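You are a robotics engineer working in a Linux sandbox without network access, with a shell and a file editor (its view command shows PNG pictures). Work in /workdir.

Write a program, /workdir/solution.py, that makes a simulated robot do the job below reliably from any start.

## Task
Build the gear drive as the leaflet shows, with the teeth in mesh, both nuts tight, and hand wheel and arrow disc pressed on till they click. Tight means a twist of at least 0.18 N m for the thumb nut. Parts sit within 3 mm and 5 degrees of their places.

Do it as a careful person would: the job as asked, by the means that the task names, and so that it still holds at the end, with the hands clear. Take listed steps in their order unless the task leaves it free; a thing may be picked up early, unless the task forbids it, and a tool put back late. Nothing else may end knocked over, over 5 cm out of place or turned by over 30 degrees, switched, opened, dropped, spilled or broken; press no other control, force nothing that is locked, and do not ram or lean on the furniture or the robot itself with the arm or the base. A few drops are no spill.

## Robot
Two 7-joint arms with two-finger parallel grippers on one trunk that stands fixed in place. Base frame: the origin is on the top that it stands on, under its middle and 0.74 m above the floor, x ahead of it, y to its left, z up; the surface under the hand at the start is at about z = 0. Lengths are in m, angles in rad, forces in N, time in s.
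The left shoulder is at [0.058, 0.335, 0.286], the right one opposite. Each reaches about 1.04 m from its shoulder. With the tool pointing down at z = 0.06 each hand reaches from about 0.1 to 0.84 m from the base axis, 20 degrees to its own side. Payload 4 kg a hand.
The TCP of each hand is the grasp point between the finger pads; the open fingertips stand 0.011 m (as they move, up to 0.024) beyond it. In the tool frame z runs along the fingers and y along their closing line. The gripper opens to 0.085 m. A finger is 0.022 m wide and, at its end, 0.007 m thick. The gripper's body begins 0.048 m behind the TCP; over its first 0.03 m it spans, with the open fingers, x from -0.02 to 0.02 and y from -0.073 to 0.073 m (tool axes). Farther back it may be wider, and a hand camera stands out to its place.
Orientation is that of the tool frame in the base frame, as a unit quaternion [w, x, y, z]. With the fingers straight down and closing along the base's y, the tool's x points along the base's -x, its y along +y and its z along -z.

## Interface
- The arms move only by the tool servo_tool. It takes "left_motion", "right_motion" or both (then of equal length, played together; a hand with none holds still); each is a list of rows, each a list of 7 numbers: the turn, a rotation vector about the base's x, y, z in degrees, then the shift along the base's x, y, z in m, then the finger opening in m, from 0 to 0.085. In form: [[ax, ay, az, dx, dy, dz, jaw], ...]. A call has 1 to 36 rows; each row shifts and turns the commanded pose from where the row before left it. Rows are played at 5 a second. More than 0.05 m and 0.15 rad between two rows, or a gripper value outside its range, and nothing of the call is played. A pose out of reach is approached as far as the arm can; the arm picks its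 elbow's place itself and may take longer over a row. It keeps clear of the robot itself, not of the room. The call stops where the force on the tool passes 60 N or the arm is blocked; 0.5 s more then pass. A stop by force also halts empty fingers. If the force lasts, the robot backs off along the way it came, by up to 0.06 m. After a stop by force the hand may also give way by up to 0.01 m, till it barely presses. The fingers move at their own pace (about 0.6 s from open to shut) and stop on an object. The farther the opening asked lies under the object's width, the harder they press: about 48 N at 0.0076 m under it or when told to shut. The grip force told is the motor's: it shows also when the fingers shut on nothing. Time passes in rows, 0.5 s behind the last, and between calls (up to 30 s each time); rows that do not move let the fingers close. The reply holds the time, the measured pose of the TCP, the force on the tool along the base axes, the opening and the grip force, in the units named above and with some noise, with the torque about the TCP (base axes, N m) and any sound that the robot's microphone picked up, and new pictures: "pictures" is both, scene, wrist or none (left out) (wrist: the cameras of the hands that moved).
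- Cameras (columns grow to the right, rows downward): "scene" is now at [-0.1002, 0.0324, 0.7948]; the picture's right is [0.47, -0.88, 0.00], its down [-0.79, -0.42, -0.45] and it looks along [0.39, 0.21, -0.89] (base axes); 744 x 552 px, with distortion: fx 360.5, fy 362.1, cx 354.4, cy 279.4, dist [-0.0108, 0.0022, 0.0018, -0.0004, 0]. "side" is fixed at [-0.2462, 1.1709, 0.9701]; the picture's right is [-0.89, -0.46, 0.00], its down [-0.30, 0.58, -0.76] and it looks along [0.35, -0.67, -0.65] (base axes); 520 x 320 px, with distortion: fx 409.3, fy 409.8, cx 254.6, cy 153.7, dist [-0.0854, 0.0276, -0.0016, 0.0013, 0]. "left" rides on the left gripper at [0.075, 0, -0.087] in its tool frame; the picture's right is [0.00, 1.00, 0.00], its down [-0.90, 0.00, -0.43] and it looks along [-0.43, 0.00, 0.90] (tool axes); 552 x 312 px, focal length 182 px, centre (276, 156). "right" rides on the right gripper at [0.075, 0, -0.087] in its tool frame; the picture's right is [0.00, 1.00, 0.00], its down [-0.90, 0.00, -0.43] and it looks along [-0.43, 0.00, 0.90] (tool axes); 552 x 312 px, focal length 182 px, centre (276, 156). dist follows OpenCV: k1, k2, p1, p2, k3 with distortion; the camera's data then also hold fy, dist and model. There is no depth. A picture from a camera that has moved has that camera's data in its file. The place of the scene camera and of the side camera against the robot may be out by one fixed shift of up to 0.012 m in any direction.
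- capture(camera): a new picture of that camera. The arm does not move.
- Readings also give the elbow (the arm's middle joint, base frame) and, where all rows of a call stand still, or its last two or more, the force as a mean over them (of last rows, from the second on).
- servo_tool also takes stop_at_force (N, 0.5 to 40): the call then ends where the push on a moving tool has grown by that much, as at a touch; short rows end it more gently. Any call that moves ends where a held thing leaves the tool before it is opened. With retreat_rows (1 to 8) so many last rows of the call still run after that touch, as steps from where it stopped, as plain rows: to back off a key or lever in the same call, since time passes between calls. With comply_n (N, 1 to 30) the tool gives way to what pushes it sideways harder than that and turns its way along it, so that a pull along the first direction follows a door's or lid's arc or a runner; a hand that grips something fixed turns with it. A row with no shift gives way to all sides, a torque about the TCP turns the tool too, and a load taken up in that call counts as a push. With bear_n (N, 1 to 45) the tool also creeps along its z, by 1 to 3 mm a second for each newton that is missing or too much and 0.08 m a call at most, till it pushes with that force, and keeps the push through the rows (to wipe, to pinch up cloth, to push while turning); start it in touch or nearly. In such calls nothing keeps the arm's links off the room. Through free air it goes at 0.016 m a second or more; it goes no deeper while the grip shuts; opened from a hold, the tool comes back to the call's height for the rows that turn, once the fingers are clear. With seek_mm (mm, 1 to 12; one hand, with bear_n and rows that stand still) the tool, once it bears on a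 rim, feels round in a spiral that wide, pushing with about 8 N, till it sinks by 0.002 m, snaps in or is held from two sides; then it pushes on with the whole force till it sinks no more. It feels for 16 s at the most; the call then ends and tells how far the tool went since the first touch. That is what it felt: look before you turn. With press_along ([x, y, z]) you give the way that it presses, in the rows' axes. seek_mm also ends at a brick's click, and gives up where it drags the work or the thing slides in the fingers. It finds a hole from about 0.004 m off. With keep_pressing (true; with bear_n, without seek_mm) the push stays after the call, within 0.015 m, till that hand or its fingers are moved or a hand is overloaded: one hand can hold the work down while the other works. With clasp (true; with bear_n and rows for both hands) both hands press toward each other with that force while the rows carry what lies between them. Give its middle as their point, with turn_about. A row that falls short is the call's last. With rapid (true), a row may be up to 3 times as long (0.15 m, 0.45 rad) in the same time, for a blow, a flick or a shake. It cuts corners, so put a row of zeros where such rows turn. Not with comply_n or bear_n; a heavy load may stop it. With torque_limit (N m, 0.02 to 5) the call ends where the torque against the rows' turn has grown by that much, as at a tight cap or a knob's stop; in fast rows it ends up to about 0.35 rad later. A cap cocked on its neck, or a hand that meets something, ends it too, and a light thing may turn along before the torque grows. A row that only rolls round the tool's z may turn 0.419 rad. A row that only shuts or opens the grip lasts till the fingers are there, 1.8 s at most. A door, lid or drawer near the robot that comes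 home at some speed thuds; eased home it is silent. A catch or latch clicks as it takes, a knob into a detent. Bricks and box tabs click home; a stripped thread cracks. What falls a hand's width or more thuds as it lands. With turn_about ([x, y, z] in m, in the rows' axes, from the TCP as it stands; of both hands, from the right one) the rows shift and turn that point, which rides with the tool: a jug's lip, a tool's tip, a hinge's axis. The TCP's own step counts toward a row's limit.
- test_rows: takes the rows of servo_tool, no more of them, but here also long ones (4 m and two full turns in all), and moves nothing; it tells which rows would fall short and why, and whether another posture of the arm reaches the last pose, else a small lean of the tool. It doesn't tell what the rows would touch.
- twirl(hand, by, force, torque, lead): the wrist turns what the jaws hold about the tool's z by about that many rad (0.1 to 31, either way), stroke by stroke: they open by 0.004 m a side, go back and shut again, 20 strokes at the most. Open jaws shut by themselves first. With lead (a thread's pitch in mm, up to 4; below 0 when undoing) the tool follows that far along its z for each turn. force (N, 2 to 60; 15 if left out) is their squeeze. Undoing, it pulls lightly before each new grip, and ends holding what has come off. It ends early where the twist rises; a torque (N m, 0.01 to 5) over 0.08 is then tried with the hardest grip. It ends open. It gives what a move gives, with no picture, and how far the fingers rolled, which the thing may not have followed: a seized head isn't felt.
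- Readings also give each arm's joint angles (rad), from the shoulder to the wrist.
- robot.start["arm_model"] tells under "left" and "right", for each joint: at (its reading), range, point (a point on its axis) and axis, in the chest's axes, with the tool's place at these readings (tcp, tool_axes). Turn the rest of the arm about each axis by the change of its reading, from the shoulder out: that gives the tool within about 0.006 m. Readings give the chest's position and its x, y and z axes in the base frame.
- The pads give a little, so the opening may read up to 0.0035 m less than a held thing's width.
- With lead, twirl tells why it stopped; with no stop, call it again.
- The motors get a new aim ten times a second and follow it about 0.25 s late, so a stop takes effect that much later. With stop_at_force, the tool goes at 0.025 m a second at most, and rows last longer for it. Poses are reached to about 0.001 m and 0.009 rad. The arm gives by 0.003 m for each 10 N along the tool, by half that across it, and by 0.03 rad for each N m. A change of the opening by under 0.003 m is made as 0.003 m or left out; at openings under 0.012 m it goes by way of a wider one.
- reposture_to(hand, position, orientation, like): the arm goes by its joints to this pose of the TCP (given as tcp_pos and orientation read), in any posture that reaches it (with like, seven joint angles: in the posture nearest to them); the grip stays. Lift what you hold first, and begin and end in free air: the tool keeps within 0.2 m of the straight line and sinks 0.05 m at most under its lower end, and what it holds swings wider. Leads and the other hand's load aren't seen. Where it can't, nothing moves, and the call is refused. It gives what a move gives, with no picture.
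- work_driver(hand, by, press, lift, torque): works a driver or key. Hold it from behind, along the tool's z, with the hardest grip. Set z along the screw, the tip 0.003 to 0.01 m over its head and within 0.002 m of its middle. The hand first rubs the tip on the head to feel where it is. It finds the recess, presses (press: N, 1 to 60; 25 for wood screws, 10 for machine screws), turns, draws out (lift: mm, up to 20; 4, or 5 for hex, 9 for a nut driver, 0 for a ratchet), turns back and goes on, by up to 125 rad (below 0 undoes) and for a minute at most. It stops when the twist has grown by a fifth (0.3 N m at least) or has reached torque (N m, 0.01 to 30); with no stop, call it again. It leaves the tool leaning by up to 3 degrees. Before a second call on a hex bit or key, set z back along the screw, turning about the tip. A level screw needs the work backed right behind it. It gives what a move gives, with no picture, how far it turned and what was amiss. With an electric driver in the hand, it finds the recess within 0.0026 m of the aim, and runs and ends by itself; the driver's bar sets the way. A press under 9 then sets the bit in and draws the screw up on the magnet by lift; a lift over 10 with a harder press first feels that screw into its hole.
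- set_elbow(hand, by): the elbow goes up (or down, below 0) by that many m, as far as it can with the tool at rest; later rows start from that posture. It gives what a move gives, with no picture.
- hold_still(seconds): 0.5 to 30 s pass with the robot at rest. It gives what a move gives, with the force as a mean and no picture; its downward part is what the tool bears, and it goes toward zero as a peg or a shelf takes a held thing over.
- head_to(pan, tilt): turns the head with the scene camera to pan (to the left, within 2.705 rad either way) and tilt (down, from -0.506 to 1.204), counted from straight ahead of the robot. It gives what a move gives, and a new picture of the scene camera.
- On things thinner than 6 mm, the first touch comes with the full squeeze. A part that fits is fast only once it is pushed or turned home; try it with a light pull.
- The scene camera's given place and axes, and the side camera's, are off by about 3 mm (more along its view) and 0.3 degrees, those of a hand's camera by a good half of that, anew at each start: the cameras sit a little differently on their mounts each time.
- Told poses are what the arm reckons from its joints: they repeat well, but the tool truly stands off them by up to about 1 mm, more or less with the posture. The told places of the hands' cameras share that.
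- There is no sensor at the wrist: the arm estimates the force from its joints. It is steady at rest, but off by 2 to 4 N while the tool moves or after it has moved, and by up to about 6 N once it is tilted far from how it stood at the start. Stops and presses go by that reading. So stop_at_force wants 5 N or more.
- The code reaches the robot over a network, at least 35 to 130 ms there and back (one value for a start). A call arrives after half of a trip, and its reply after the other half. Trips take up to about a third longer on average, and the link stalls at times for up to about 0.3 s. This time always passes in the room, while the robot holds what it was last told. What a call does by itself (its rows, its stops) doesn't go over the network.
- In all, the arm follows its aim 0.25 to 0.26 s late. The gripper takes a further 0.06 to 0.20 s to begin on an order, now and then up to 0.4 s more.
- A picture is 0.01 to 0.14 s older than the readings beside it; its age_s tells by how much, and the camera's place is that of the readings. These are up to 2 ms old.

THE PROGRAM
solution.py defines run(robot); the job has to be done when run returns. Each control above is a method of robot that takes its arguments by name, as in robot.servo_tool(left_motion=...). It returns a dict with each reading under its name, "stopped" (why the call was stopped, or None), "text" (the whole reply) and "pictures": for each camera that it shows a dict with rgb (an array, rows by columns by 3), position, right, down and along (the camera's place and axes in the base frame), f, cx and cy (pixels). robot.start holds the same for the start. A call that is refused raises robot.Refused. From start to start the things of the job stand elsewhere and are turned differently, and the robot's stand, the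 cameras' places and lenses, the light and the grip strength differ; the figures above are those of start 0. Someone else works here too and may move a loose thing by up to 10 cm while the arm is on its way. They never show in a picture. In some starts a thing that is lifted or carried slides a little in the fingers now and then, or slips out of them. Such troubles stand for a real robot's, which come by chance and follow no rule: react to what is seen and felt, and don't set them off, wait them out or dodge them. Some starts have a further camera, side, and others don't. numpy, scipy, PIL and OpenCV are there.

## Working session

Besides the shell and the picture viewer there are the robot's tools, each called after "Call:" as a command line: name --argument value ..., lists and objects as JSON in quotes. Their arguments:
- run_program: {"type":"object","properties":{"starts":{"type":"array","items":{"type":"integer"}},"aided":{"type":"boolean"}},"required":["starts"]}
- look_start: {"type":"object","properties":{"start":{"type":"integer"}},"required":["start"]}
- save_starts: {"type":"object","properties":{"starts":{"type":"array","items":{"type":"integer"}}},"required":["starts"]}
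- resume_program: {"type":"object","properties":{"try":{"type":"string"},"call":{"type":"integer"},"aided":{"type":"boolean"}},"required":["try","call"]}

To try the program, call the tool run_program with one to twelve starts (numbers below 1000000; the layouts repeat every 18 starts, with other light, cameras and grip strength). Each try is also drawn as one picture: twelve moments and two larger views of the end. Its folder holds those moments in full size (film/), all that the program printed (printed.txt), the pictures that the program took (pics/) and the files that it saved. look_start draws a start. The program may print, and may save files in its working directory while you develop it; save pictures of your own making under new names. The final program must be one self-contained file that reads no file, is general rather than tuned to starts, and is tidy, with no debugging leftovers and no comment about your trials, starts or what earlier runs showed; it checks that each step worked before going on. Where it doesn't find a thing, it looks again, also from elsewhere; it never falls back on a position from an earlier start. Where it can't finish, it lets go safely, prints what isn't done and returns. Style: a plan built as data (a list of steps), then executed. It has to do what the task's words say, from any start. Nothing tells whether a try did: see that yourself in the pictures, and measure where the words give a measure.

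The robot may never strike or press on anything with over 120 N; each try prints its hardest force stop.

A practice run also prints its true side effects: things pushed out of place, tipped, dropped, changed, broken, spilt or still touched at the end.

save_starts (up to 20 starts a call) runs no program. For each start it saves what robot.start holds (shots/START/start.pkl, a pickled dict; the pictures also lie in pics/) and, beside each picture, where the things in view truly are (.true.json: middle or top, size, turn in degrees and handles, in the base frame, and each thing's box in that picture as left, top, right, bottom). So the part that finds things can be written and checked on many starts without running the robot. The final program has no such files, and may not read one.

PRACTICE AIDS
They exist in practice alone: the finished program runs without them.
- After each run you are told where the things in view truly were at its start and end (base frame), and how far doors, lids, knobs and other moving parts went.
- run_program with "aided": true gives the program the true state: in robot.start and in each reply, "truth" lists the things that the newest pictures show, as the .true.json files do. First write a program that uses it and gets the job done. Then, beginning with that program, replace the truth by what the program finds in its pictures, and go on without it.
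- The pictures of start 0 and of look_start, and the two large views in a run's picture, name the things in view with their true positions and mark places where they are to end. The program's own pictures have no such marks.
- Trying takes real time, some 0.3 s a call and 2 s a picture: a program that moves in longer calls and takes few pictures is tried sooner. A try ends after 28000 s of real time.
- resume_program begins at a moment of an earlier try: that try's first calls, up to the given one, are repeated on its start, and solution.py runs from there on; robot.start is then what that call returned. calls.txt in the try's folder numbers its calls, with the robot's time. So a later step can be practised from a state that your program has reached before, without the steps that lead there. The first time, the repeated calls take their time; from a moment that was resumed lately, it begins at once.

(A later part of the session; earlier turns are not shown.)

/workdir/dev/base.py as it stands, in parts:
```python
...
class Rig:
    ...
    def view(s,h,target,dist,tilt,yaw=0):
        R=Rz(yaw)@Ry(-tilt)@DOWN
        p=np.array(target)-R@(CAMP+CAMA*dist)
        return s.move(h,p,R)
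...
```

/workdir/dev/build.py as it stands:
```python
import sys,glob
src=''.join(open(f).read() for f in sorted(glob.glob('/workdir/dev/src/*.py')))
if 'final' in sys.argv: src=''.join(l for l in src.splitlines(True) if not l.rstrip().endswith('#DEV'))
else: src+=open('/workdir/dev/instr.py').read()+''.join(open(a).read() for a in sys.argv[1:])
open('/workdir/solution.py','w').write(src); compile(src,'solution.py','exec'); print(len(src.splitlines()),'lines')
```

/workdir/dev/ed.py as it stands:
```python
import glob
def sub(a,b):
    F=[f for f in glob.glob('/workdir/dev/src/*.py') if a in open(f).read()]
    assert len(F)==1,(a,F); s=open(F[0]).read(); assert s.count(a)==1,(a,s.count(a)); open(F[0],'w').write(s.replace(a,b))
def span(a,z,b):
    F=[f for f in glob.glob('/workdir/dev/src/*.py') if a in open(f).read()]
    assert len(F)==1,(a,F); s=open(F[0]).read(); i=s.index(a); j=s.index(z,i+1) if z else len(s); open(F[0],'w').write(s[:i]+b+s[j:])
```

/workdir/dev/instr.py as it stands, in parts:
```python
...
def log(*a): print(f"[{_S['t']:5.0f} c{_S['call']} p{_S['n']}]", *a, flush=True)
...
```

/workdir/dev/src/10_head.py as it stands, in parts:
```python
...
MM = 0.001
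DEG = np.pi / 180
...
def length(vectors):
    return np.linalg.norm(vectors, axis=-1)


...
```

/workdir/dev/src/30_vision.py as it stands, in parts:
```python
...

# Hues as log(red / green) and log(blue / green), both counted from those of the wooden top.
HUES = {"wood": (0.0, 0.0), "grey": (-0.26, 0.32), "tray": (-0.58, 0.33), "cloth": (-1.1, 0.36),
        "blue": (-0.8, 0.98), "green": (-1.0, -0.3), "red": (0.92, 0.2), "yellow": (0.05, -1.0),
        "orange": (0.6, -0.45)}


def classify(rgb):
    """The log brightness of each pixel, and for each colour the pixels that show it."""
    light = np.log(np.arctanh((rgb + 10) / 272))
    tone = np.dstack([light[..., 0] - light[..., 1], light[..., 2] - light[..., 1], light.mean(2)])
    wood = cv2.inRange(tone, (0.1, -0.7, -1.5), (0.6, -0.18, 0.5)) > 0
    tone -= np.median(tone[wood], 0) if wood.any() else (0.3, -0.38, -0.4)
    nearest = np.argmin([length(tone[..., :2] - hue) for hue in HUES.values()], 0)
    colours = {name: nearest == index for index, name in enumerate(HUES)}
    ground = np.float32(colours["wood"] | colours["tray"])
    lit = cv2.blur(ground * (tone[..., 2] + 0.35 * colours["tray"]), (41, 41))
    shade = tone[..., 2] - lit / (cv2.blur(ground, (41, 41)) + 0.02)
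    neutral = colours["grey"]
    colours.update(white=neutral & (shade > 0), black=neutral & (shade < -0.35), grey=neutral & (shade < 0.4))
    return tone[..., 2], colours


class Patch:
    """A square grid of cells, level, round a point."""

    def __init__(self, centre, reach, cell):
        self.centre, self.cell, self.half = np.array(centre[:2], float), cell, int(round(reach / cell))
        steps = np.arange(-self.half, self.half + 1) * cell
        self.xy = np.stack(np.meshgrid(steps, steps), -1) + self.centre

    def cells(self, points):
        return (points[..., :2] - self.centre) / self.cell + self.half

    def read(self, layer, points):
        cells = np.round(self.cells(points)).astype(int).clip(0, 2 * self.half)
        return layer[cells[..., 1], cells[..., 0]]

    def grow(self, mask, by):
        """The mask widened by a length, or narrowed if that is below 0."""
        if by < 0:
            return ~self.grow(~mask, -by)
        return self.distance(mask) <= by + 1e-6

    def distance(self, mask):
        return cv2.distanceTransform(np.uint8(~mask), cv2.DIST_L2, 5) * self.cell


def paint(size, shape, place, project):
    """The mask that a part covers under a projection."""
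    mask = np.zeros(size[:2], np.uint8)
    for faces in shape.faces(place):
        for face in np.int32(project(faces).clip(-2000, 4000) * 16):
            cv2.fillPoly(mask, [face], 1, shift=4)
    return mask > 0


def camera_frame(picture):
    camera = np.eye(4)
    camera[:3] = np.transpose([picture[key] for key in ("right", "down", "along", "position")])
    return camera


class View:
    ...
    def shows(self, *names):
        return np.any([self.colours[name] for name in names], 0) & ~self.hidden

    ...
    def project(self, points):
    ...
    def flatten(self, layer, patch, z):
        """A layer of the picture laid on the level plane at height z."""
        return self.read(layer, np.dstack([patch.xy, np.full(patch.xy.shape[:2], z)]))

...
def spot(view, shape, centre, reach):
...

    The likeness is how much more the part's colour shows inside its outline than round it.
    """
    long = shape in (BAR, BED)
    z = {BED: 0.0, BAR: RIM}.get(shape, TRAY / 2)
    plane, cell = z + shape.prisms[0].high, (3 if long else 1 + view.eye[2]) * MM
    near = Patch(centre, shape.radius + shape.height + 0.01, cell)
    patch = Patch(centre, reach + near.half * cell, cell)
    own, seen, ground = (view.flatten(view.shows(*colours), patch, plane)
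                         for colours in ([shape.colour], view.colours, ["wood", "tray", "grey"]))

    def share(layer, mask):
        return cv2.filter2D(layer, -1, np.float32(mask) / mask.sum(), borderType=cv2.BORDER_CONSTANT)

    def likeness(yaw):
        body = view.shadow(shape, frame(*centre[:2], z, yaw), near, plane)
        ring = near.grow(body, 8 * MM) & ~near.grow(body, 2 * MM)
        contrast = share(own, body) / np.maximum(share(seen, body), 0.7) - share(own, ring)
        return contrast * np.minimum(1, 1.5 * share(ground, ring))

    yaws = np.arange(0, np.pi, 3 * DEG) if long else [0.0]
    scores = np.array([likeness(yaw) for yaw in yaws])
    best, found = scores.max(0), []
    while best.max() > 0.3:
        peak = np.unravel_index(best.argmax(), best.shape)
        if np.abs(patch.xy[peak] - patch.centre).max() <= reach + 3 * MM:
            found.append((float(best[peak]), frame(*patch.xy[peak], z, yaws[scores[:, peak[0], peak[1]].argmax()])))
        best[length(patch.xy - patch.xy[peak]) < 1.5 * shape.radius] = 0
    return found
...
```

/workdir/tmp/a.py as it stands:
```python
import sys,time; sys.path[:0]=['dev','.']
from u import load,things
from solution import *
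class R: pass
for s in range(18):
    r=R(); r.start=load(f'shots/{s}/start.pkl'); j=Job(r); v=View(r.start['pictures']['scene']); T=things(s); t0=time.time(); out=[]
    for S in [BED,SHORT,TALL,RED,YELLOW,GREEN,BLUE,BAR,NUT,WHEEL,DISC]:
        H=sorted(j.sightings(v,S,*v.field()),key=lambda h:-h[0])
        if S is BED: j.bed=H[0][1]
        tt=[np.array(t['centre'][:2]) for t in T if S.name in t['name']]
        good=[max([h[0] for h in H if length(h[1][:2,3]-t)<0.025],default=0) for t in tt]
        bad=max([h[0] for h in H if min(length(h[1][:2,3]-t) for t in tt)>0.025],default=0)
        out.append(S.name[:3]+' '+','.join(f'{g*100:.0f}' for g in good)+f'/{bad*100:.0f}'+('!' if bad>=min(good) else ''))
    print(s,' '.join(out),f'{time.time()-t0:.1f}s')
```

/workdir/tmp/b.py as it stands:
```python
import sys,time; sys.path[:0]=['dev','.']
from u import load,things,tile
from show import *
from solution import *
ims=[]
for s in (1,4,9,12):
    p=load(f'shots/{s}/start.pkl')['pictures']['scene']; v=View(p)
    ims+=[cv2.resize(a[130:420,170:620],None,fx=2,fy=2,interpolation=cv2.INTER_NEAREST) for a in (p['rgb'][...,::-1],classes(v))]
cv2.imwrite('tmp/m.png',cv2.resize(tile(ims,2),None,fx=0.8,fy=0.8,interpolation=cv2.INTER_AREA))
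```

View /workdir/tmp/m.png

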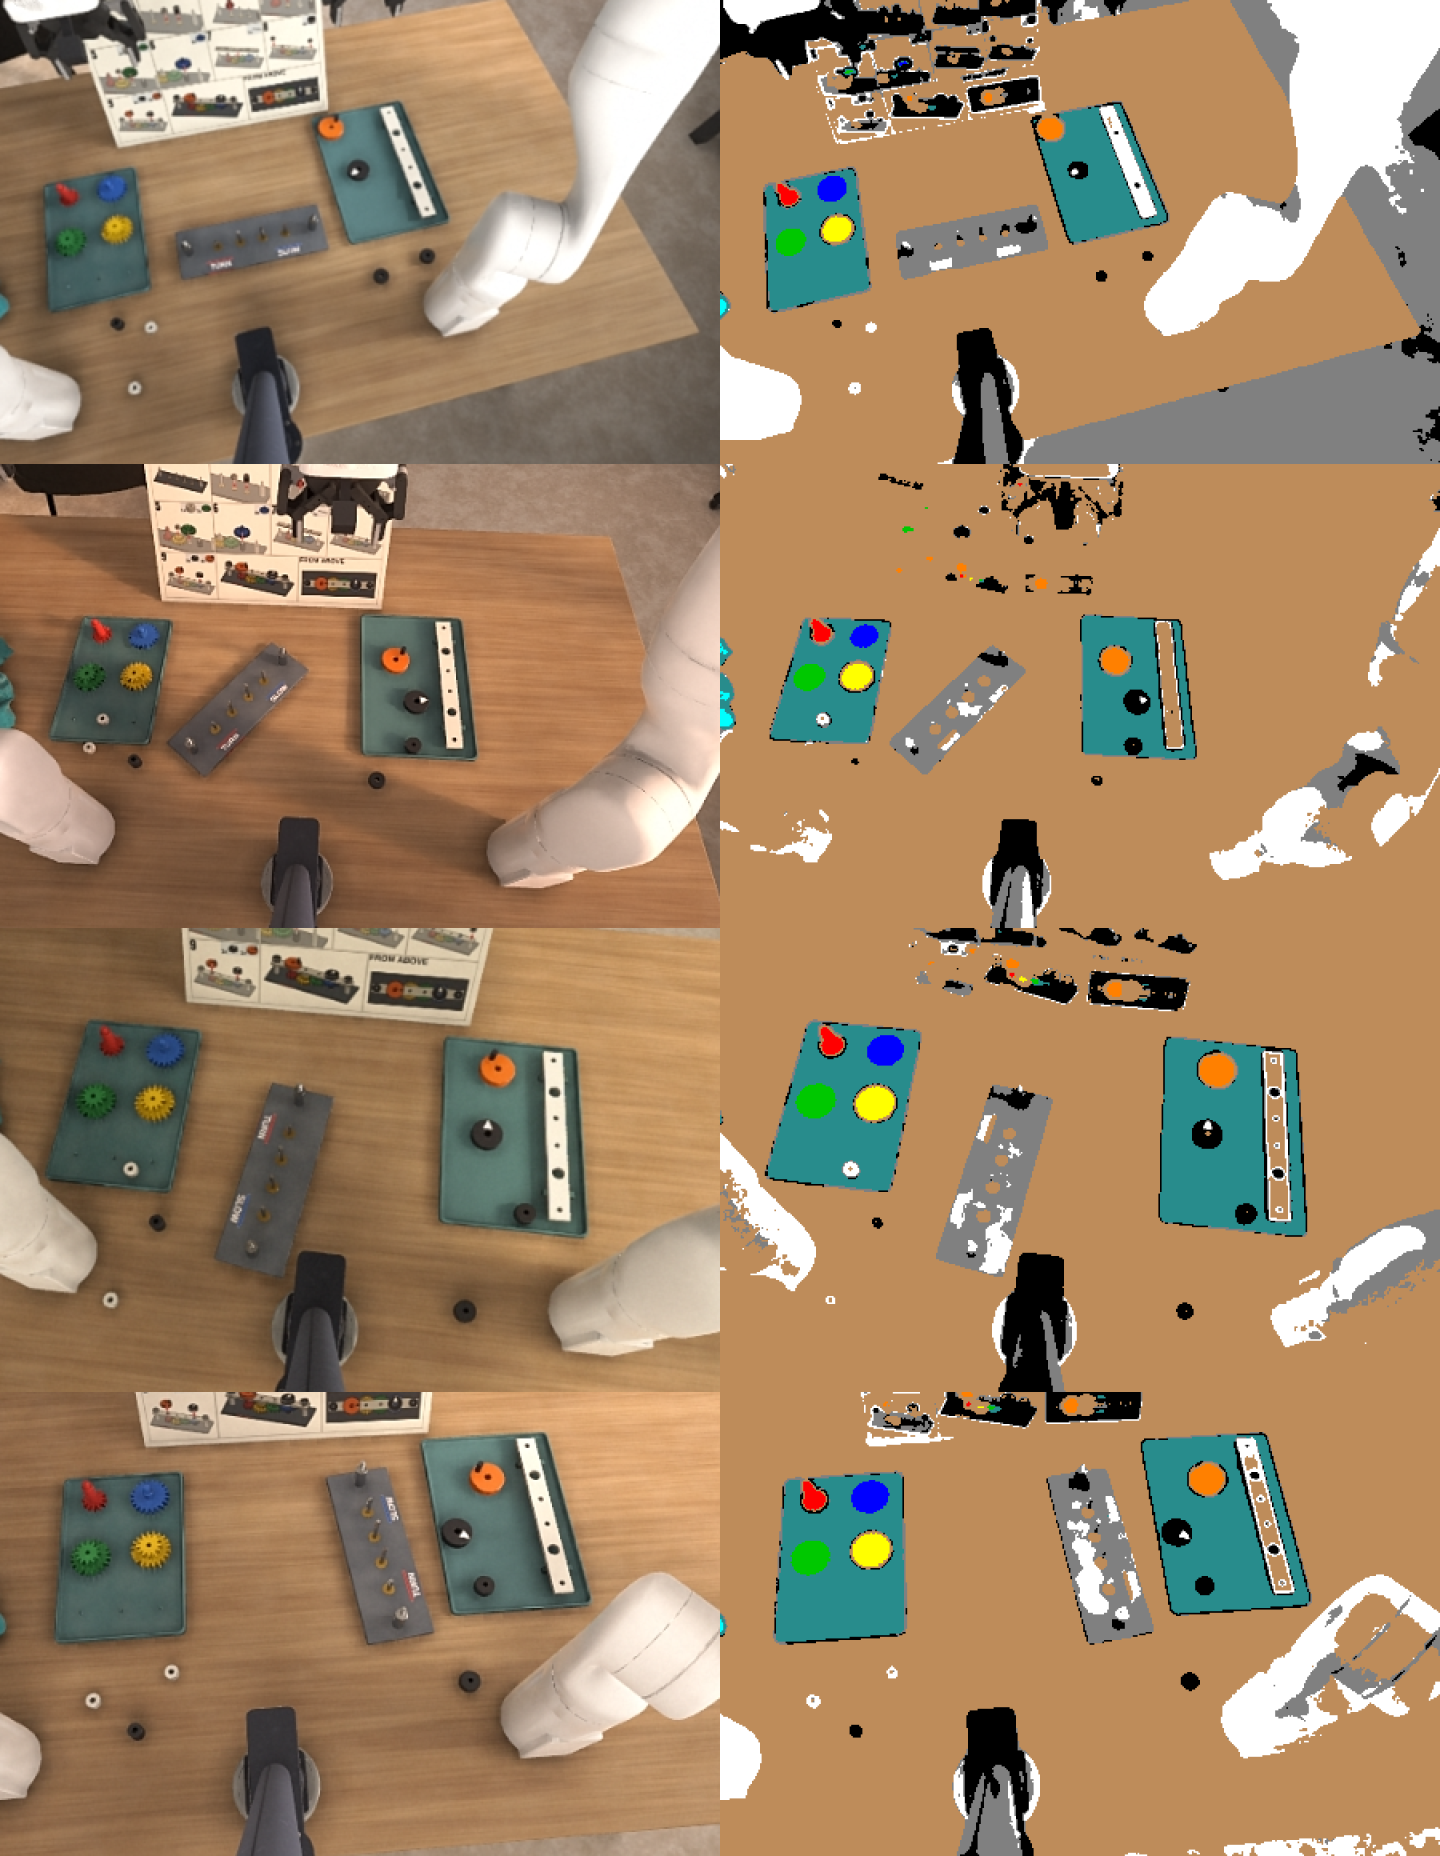

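```bash
cd /workdir && python - <<'E'
import sys; sys.path.insert(0,'dev')
from ed import *
span('# Hues as','class Patch','''# Hues as log(red / green) and log(blue / green), both counted from those of the wooden top.
# Some colours have a second, paler hue that they take on in bright light.
HUES = {"wood": [(0.03, -0.04)], "grey": [(-0.2, 0.27)], "tray": [(-0.49, 0.29)], "cloth": [(-0.95, 0.32)],
        "blue": [(-0.71, 0.84)], "green": [(-0.95, -0.3), (-0.6, -0.05)], "red": [(0.85, 0.16), (0.5, 0.15)],
        "yellow": [(0, -1.1), (-0.15, -0.35)], "orange": [(0.45, -0.6), (0.17, -0.3)]}


def classify(rgb):
    """The log brightness of each pixel, and for each colour the pixels that show it."""
    light = np.log(rgb + 10)
    tone = np.dstack([light[..., 0] - light[..., 1], light[..., 2] - light[..., 1], light.mean(2)])
    wood = cv2.inRange(tone, (0.08, -0.7, 4.1), (0.5, -0.15, 5.5)) > 0
    tone -= np.median(tone[wood], 0) if wood.any() else (0.25, -0.33, 5.0)
    nearest = np.argmin([np.min([length(tone[..., :2] - hue) for hue in hues], 0) for hues in HUES.values()], 0)
    colours = {name: nearest == index for index, name in enumerate(HUES)}
    ground = np.float32(colours["wood"] | colours["tray"])
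    lit = cv2.blur(ground * (tone[..., 2] + 0.3 * colours["tray"]), (41, 41))
    shade = tone[..., 2] - lit / (cv2.blur(ground, (41, 41)) + 0.02)
    neutral = cv2.dilate(cv2.erode(np.uint8(colours["grey"]), np.ones((3, 3))), np.ones((7, 7))) > 0
    colours.update(white=(neutral & (shade > 0.15)) | (colours["grey"] & (shade > 0.05)),
                   black=neutral & (shade < -0.35 - 0.25 * colours["tray"]),
                   grey=colours["grey"] & (shade < 0.3))
    return tone[..., 2], colours


''')
sub('''    own, seen, ground = (view.flatten(view.shows(*colours), patch, plane)
                         for colours in ([shape.colour], view.colours, ["wood", "tray", "grey"]))
''','''    own, seen, ground, grey = (view.flatten(view.shows(*colours), patch, plane)
                               for colours in ([shape.colour], view.colours, ["wood", "tray"], ["grey"]))
''')
sub('np.minimum(1, 1.5 * share(ground, ring))','np.minimum(1, share(1.3 * ground + 0.6 * grey, ring))')
E
python dev/build.py; python tmp/a.py; python tmp/b.py
```

```text
1346 lines
0 bed 87/39 sho 0,0/50! tal 36/90! red 81/0 yel 92/0 gre 93/0 blu 89/0 bri 76/59 thu 54,52/52 han 89/0 arr 77/63 11.1s
1 bed 82/42 sho 87,92/60 tal 81/90! red 83/0 yel 92/0 gre 93/0 blu 91/0 bri 61/54 thu 57,0/33! han 81/0 arr 72/33 11.3s
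2 bed 78/41 sho 0,0/50! tal 0/91! red 83/0 yel 92/0 gre 93/0 blu 89/0 bri 77/58 thu 52,89/31 han 81/0 arr 77/45 11.3s
3 bed 85/45 sho 84,82/56 tal 66/88! red 81/0 yel 93/0 gre 94/0 blu 92/0 bri 61/55 thu 54,85/32 han 77/0 arr 64/9 11.0s
4 bed 43/53! sho 0,49/70! tal 0/58! red 77/0 yel 60/0 gre 63/0 blu 60/0 bri 0/58! thu 0,55/84! han 74/47 arr 0/48! 11.7s
5 bed 83/46 sho 76,79/45 tal 82/89! red 83/0 yel 94/0 gre 96/0 blu 93/0 bri 78/59 thu 93,56/41 han 84/0 arr 80/9 11.4s
6 bed 83/42 sho 89,91/45 tal 68/88! red 78/30 yel 88/0 gre 91/0 blu 91/0 bri 85/56 thu 52,82/33 han 90/0 arr 82/48 11.0s
7 bed 79/56 sho 79,85/57 tal 79/89! red 77/0 yel 93/0 gre 94/0 blu 91/0 bri 75/60 thu 93,54/33 han 78/0 arr 74/2 11.0s
8 bed 76/49 sho 85,70/46 tal 0/89! red 77/0 yel 91/0 gre 90/0 blu 88/0 bri 80/58 thu 55,85/50 han 87/0 arr 80/47 11.0s
9 bed 86/54 sho 71,72/51 tal 78/36 red 80/0 yel 94/0 gre 95/0 blu 87/0 bri 66/62 thu 93,84/35 han 82/0 arr 86/11 10.9s
10 bed 78/44 sho 80,76/55 tal 81/89! red 84/0 yel 93/0 gre 94/0 blu 91/0 bri 61/58 thu 53,89/30 han 81/0 arr 78/0 10.9s
11 bed 79/45 sho 75,57/63! tal 78/90! red 90/0 yel 93/0 gre 94/0 blu 93/0 bri 72/60 thu 90,58/32 han 85/0 arr 82/0 11.1s
12 bed 78/45 sho 74,76/54 tal 77/58 red 78/0 yel 93/0 gre 95/0 blu 91/0 bri 65/63 thu 52,58/34 han 78/0 arr 82/9 11.3s
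13 bed 86/49 sho 74,76/51 tal 80/62 red 87/0 yel 93/0 gre 95/0 blu 90/0 bri 59/60! thu 92,0/45! han 79/0 arr 79/0 11.1s
14 bed 81/43 sho 73,73/58 tal 82/54 red 84/0 yel 95/0 gre 96/0 blu 93/0 bri 67/60 thu 90,90/33 han 80/0 arr 86/35 11.1s
15 bed 85/46 sho 76,84/73 tal 84/91! red 86/0 yel 93/0 gre 96/0 blu 92/0 bri 57/63! thu 55,56/52 han 81/0 arr 78/38 11.3s
16 bed 83/49 sho 76,68/44 tal 0/42! red 86/0 yel 94/0 gre 93/0 blu 91/0 bri 86/54 thu 96,91/38 han 88/0 arr 85/49 11.4s
17 bed 82/50 sho 74,76/53 tal 74/88! red 87/0 yel 93/0 gre 94/0 blu 90/0 bri 68/57 thu 50,0/33! han 80/0 arr 80/0 11.0s
```

```bash
cd /workdir && python - <<'E'
import sys; sys.path.insert(0,'dev')
from ed import *
sub('''    wood = cv2.inRange(tone, (0.08, -0.7, 4.1), (0.5, -0.15, 5.5)) > 0
    tone -= np.median(tone[wood], 0) if wood.any() else (0.25, -0.33, 5.0)
''','''    tone -= wood_tone(tone[::3, ::3].reshape(-1, 3))
''')
sub('''def classify(rgb):''','''def wood_tone(tones):
    """The tone of the wooden top: the warmest one that fills a good part of the picture."""
    warmth = np.where((tones[:, 0] > 0.05) & (tones[:, 2] > 4), tones[:, 0] - tones[:, 1], 0)
    levels = np.arange(1.2, 0.2, -0.02)
    shares = np.array([np.mean(np.abs(warmth - level) < 0.04) for level in levels])
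    level = levels[np.argmax(shares >= min(0.07, shares.max()))]
    return np.median(tones[np.abs(warmth - level) <= max(0.1, np.abs(warmth - level).min())], 0)


def classify(rgb):''')
sub('''        ring = near.grow(body, 8 * MM) & ~near.grow(body, 2 * MM)
        contrast = share(own, body) / np.maximum(share(seen, body), 0.7) - share(own, ring)
''','''        body = near.grow(body, -cell)
        edge, ring = near.grow(body, 5 * MM) & ~body, near.grow(body, 11 * MM) & ~near.grow(body, 5 * MM)
        inside = share(own, body) / np.maximum(share(seen, body), 0.7)
        contrast = inside - share(own, ring) - 0.6 * np.maximum(share(own, edge) - 0.2, 0)
''')
E
python dev/build.py; python tmp/a.py
```

```text
1356 lines
0 bed 77/40 sho 0,0/53! tal 42/44! red 92/0 yel 89/0 gre 75/0 blu 94/0 bri 41/49! thu 96,94/46 han 94/0 arr 84/51 13.0s
1 bed 66/30 sho 88,77/64 tal 94/52 red 90/0 yel 85/0 gre 80/0 blu 89/0 bri 0/36! thu 92,92/32 han 89/0 arr 80/37 13.0s
2 bed 56/35 sho 0,0/47! tal 0/49! red 94/0 yel 93/0 gre 82/0 blu 96/0 bri 0/46! thu 95,85/48 han 91/0 arr 85/8 12.7s
3 bed 65/39 sho 91,97/53 tal 83/41 red 87/0 yel 85/0 gre 78/0 blu 88/0 bri 0/42! thu 95,78/48 han 86/0 arr 64/0 12.9s
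4 bed 75/32 sho 89,79/55 tal 88/49 red 87/0 yel 79/0 gre 84/0 blu 91/0 bri 0/49! thu 94,80/0 han 90/0 arr 79/41 12.9s
5 bed 69/35 sho 89,87/54 tal 95/55 red 92/0 yel 84/0 gre 81/0 blu 88/0 bri 0/49! thu 88,98/36 han 93/0 arr 80/0 12.8s
6 bed 64/37 sho 85,82/52 tal 79/46 red 73/36 yel 57/0 gre 67/0 blu 87/0 bri 75/66 thu 92,0/62! han 97/0 arr 83/71 13.2s
7 bed 57/45 sho 92,74/55 tal 94/47 red 89/0 yel 75/0 gre 77/0 blu 89/0 bri 0/58! thu 87,95/33 han 87/0 arr 85/0 12.9s
8 bed 65/44 sho 90,85/49 tal 0/47! red 83/0 yel 69/0 gre 71/0 blu 91/0 bri 75/66 thu 96,77/9 han 94/0 arr 77/45 13.0s
9 bed 72/47 sho 86,86/51 tal 93/42 red 92/0 yel 87/0 gre 83/0 blu 92/0 bri 0/54! thu 89,84/1 han 90/0 arr 82/0 12.8s
10 bed 55/41 sho 90,92/65 tal 89/51 red 89/0 yel 84/0 gre 76/0 blu 89/0 bri 0/47! thu 94,82/30 han 90/0 arr 85/0 12.8s
11 bed 43/42 sho 90,58/68! tal 92/48 red 88/0 yel 88/0 gre 71/0 blu 88/0 bri 0/41! thu 94,94/38 han 94/0 arr 87/0 12.9s
12 bed 54/33 sho 88,90/52 tal 94/56 red 86/0 yel 85/0 gre 87/0 blu 90/0 bri 31/50! thu 94,96/36 han 87/0 arr 87/0 12.9s
13 bed 72/43 sho 89,92/57 tal 95/54 red 89/0 yel 88/0 gre 82/0 blu 92/0 bri 0/49! thu 92,0/54! han 88/0 arr 85/30 12.9s
14 bed 55/34 sho 77,87/63 tal 96/50 red 90/0 yel 74/0 gre 75/0 blu 86/0 bri 0/48! thu 79,88/42 han 88/0 arr 79/0 12.8s
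15 bed 67/44 sho 92,87/50 tal 92/57 red 88/0 yel 86/0 gre 76/0 blu 91/0 bri 0/49! thu 96,96/36 han 89/0 arr 78/43 13.1s
16 bed 76/52 sho 89,80/48 tal 0/43! red 90/33 yel 76/0 gre 78/0 blu 91/0 bri 86/62 thu 85,86/34 han 94/0 arr 82/46 12.4s
17 bed 75/41 sho 89,91/56 tal 92/53 red 89/0 yel 83/0 gre 78/0 blu 90/0 bri 0/51! thu 93,0/34! han 88/0 arr 87/0 12.7s
```

```bash
cd /workdir && python - <<'E'
import sys; sys.path.insert(0,'dev')
from ed import *
sub('''        body = near.grow(body, -cell)
''','')
span('''    mask = np.zeros(size[:2], np.uint8)
    for faces''','def camera_frame','''    fine = np.zeros((5 * size[0], 5 * size[1]), np.uint8)
    for faces in shape.faces(place):
        for face in np.int32(np.round(5 * project(faces).clip(-2000, 4000))):
            cv2.fillPoly(fine, [face], 1)
    return fine[::5, ::5] > 0


''')
sub('np.arange(0, np.pi, 3 * DEG)','np.arange(0, np.pi, 2 * DEG)')
E
python dev/build.py; python tmp/a.py; sed -i 's/for s in (1,4,9,12)/for s in (6,11,13,17)/' tmp/b.py; python tmp/b.py
```

```text
1355 lines
0 bed 92/39 sho 0,0/54! tal 38/47! red 89/0 yel 95/0 gre 86/0 blu 93/0 bri 84/63 thu 87,86/32 han 92/0 arr 81/57 16.0s
1 bed 93/32 sho 92,90/62 tal 89/51 red 89/0 yel 92/0 gre 91/0 blu 95/0 bri 79/59 thu 89,82/31 han 85/0 arr 76/36 16.3s
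2 bed 83/33 sho 0,0/47! tal 0/50! red 89/0 yel 96/0 gre 91/0 blu 93/0 bri 85/65 thu 87,94/49 han 85/0 arr 80/0 16.2s
3 bed 80/40 sho 92,91/52 tal 76/39 red 86/0 yel 94/0 gre 89/0 blu 95/0 bri 80/59 thu 86,85/51 han 79/0 arr 68/0 16.3s
4 bed 90/34 sho 83,72/55 tal 81/42 red 92/0 yel 88/0 gre 93/0 blu 94/0 bri 80/66 thu 89,90/33 han 84/0 arr 82/42 16.2s
5 bed 83/38 sho 82,86/47 tal 90/56 red 89/0 yel 94/0 gre 92/0 blu 97/0 bri 87/63 thu 95,89/36 han 87/0 arr 84/0 15.5s
6 bed 81/38 sho 91,90/51 tal 75/63 red 85/33 yel 72/0 gre 77/0 blu 94/0 bri 91/59 thu 84,35/35 han 93/0 arr 85/65 15.4s
7 bed 82/50 sho 86,87/59 tal 88/44 red 83/0 yel 85/0 gre 87/0 blu 95/0 bri 85/65 thu 95,87/1 han 81/0 arr 82/0 15.1s
8 bed 77/47 sho 90,77/49 tal 0/44! red 91/0 yel 79/0 gre 82/0 blu 93/0 bri 92/60 thu 89,84/10 han 89/0 arr 85/46 14.0s
9 bed 88/47 sho 79,81/51 tal 85/40 red 86/0 yel 93/0 gre 91/0 blu 96/0 bri 82/67 thu 96,90/0 han 84/0 arr 89/0 13.6s
10 bed 79/40 sho 86,85/61 tal 87/50 red 89/0 yel 92/0 gre 87/0 blu 96/0 bri 76/60 thu 86,92/30 han 85/0 arr 82/0 13.7s
11 bed 88/44 sho 82,54/66! tal 86/45 red 95/0 yel 94/0 gre 84/0 blu 95/0 bri 81/63 thu 92,90/37 han 89/0 arr 86/0 13.5s
12 bed 77/36 sho 83,84/49 tal 86/57 red 84/0 yel 94/0 gre 96/0 blu 97/0 bri 80/64 thu 85,89/36 han 81/0 arr 85/0 14.1s
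13 bed 86/44 sho 84,85/55 tal 89/56 red 92/0 yel 95/0 gre 93/0 blu 95/0 bri 74/64 thu 96,0/56! han 82/0 arr 82/5 13.9s
14 bed 75/35 sho 77,81/62 tal 90/46 red 90/0 yel 88/0 gre 88/0 blu 96/0 bri 81/66 thu 90,90/32 han 83/0 arr 88/0 14.0s
15 bed 83/45 sho 85,91/48 tal 91/51 red 91/0 yel 93/0 gre 89/0 blu 96/0 bri 76/66 thu 90,88/42 han 84/0 arr 81/12 14.3s
16 bed 94/52 sho 84,74/45 tal 0/42! red 92/0 yel 87/0 gre 90/0 blu 95/0 bri 90/57 thu 98,93/34 han 91/0 arr 88/47 14.6s
17 bed 92/46 sho 81,84/53 tal 83/50 red 92/0 yel 92/0 gre 90/0 blu 94/0 bri 85/60 thu 85,0/35! han 84/0 arr 84/0 14.6s
```

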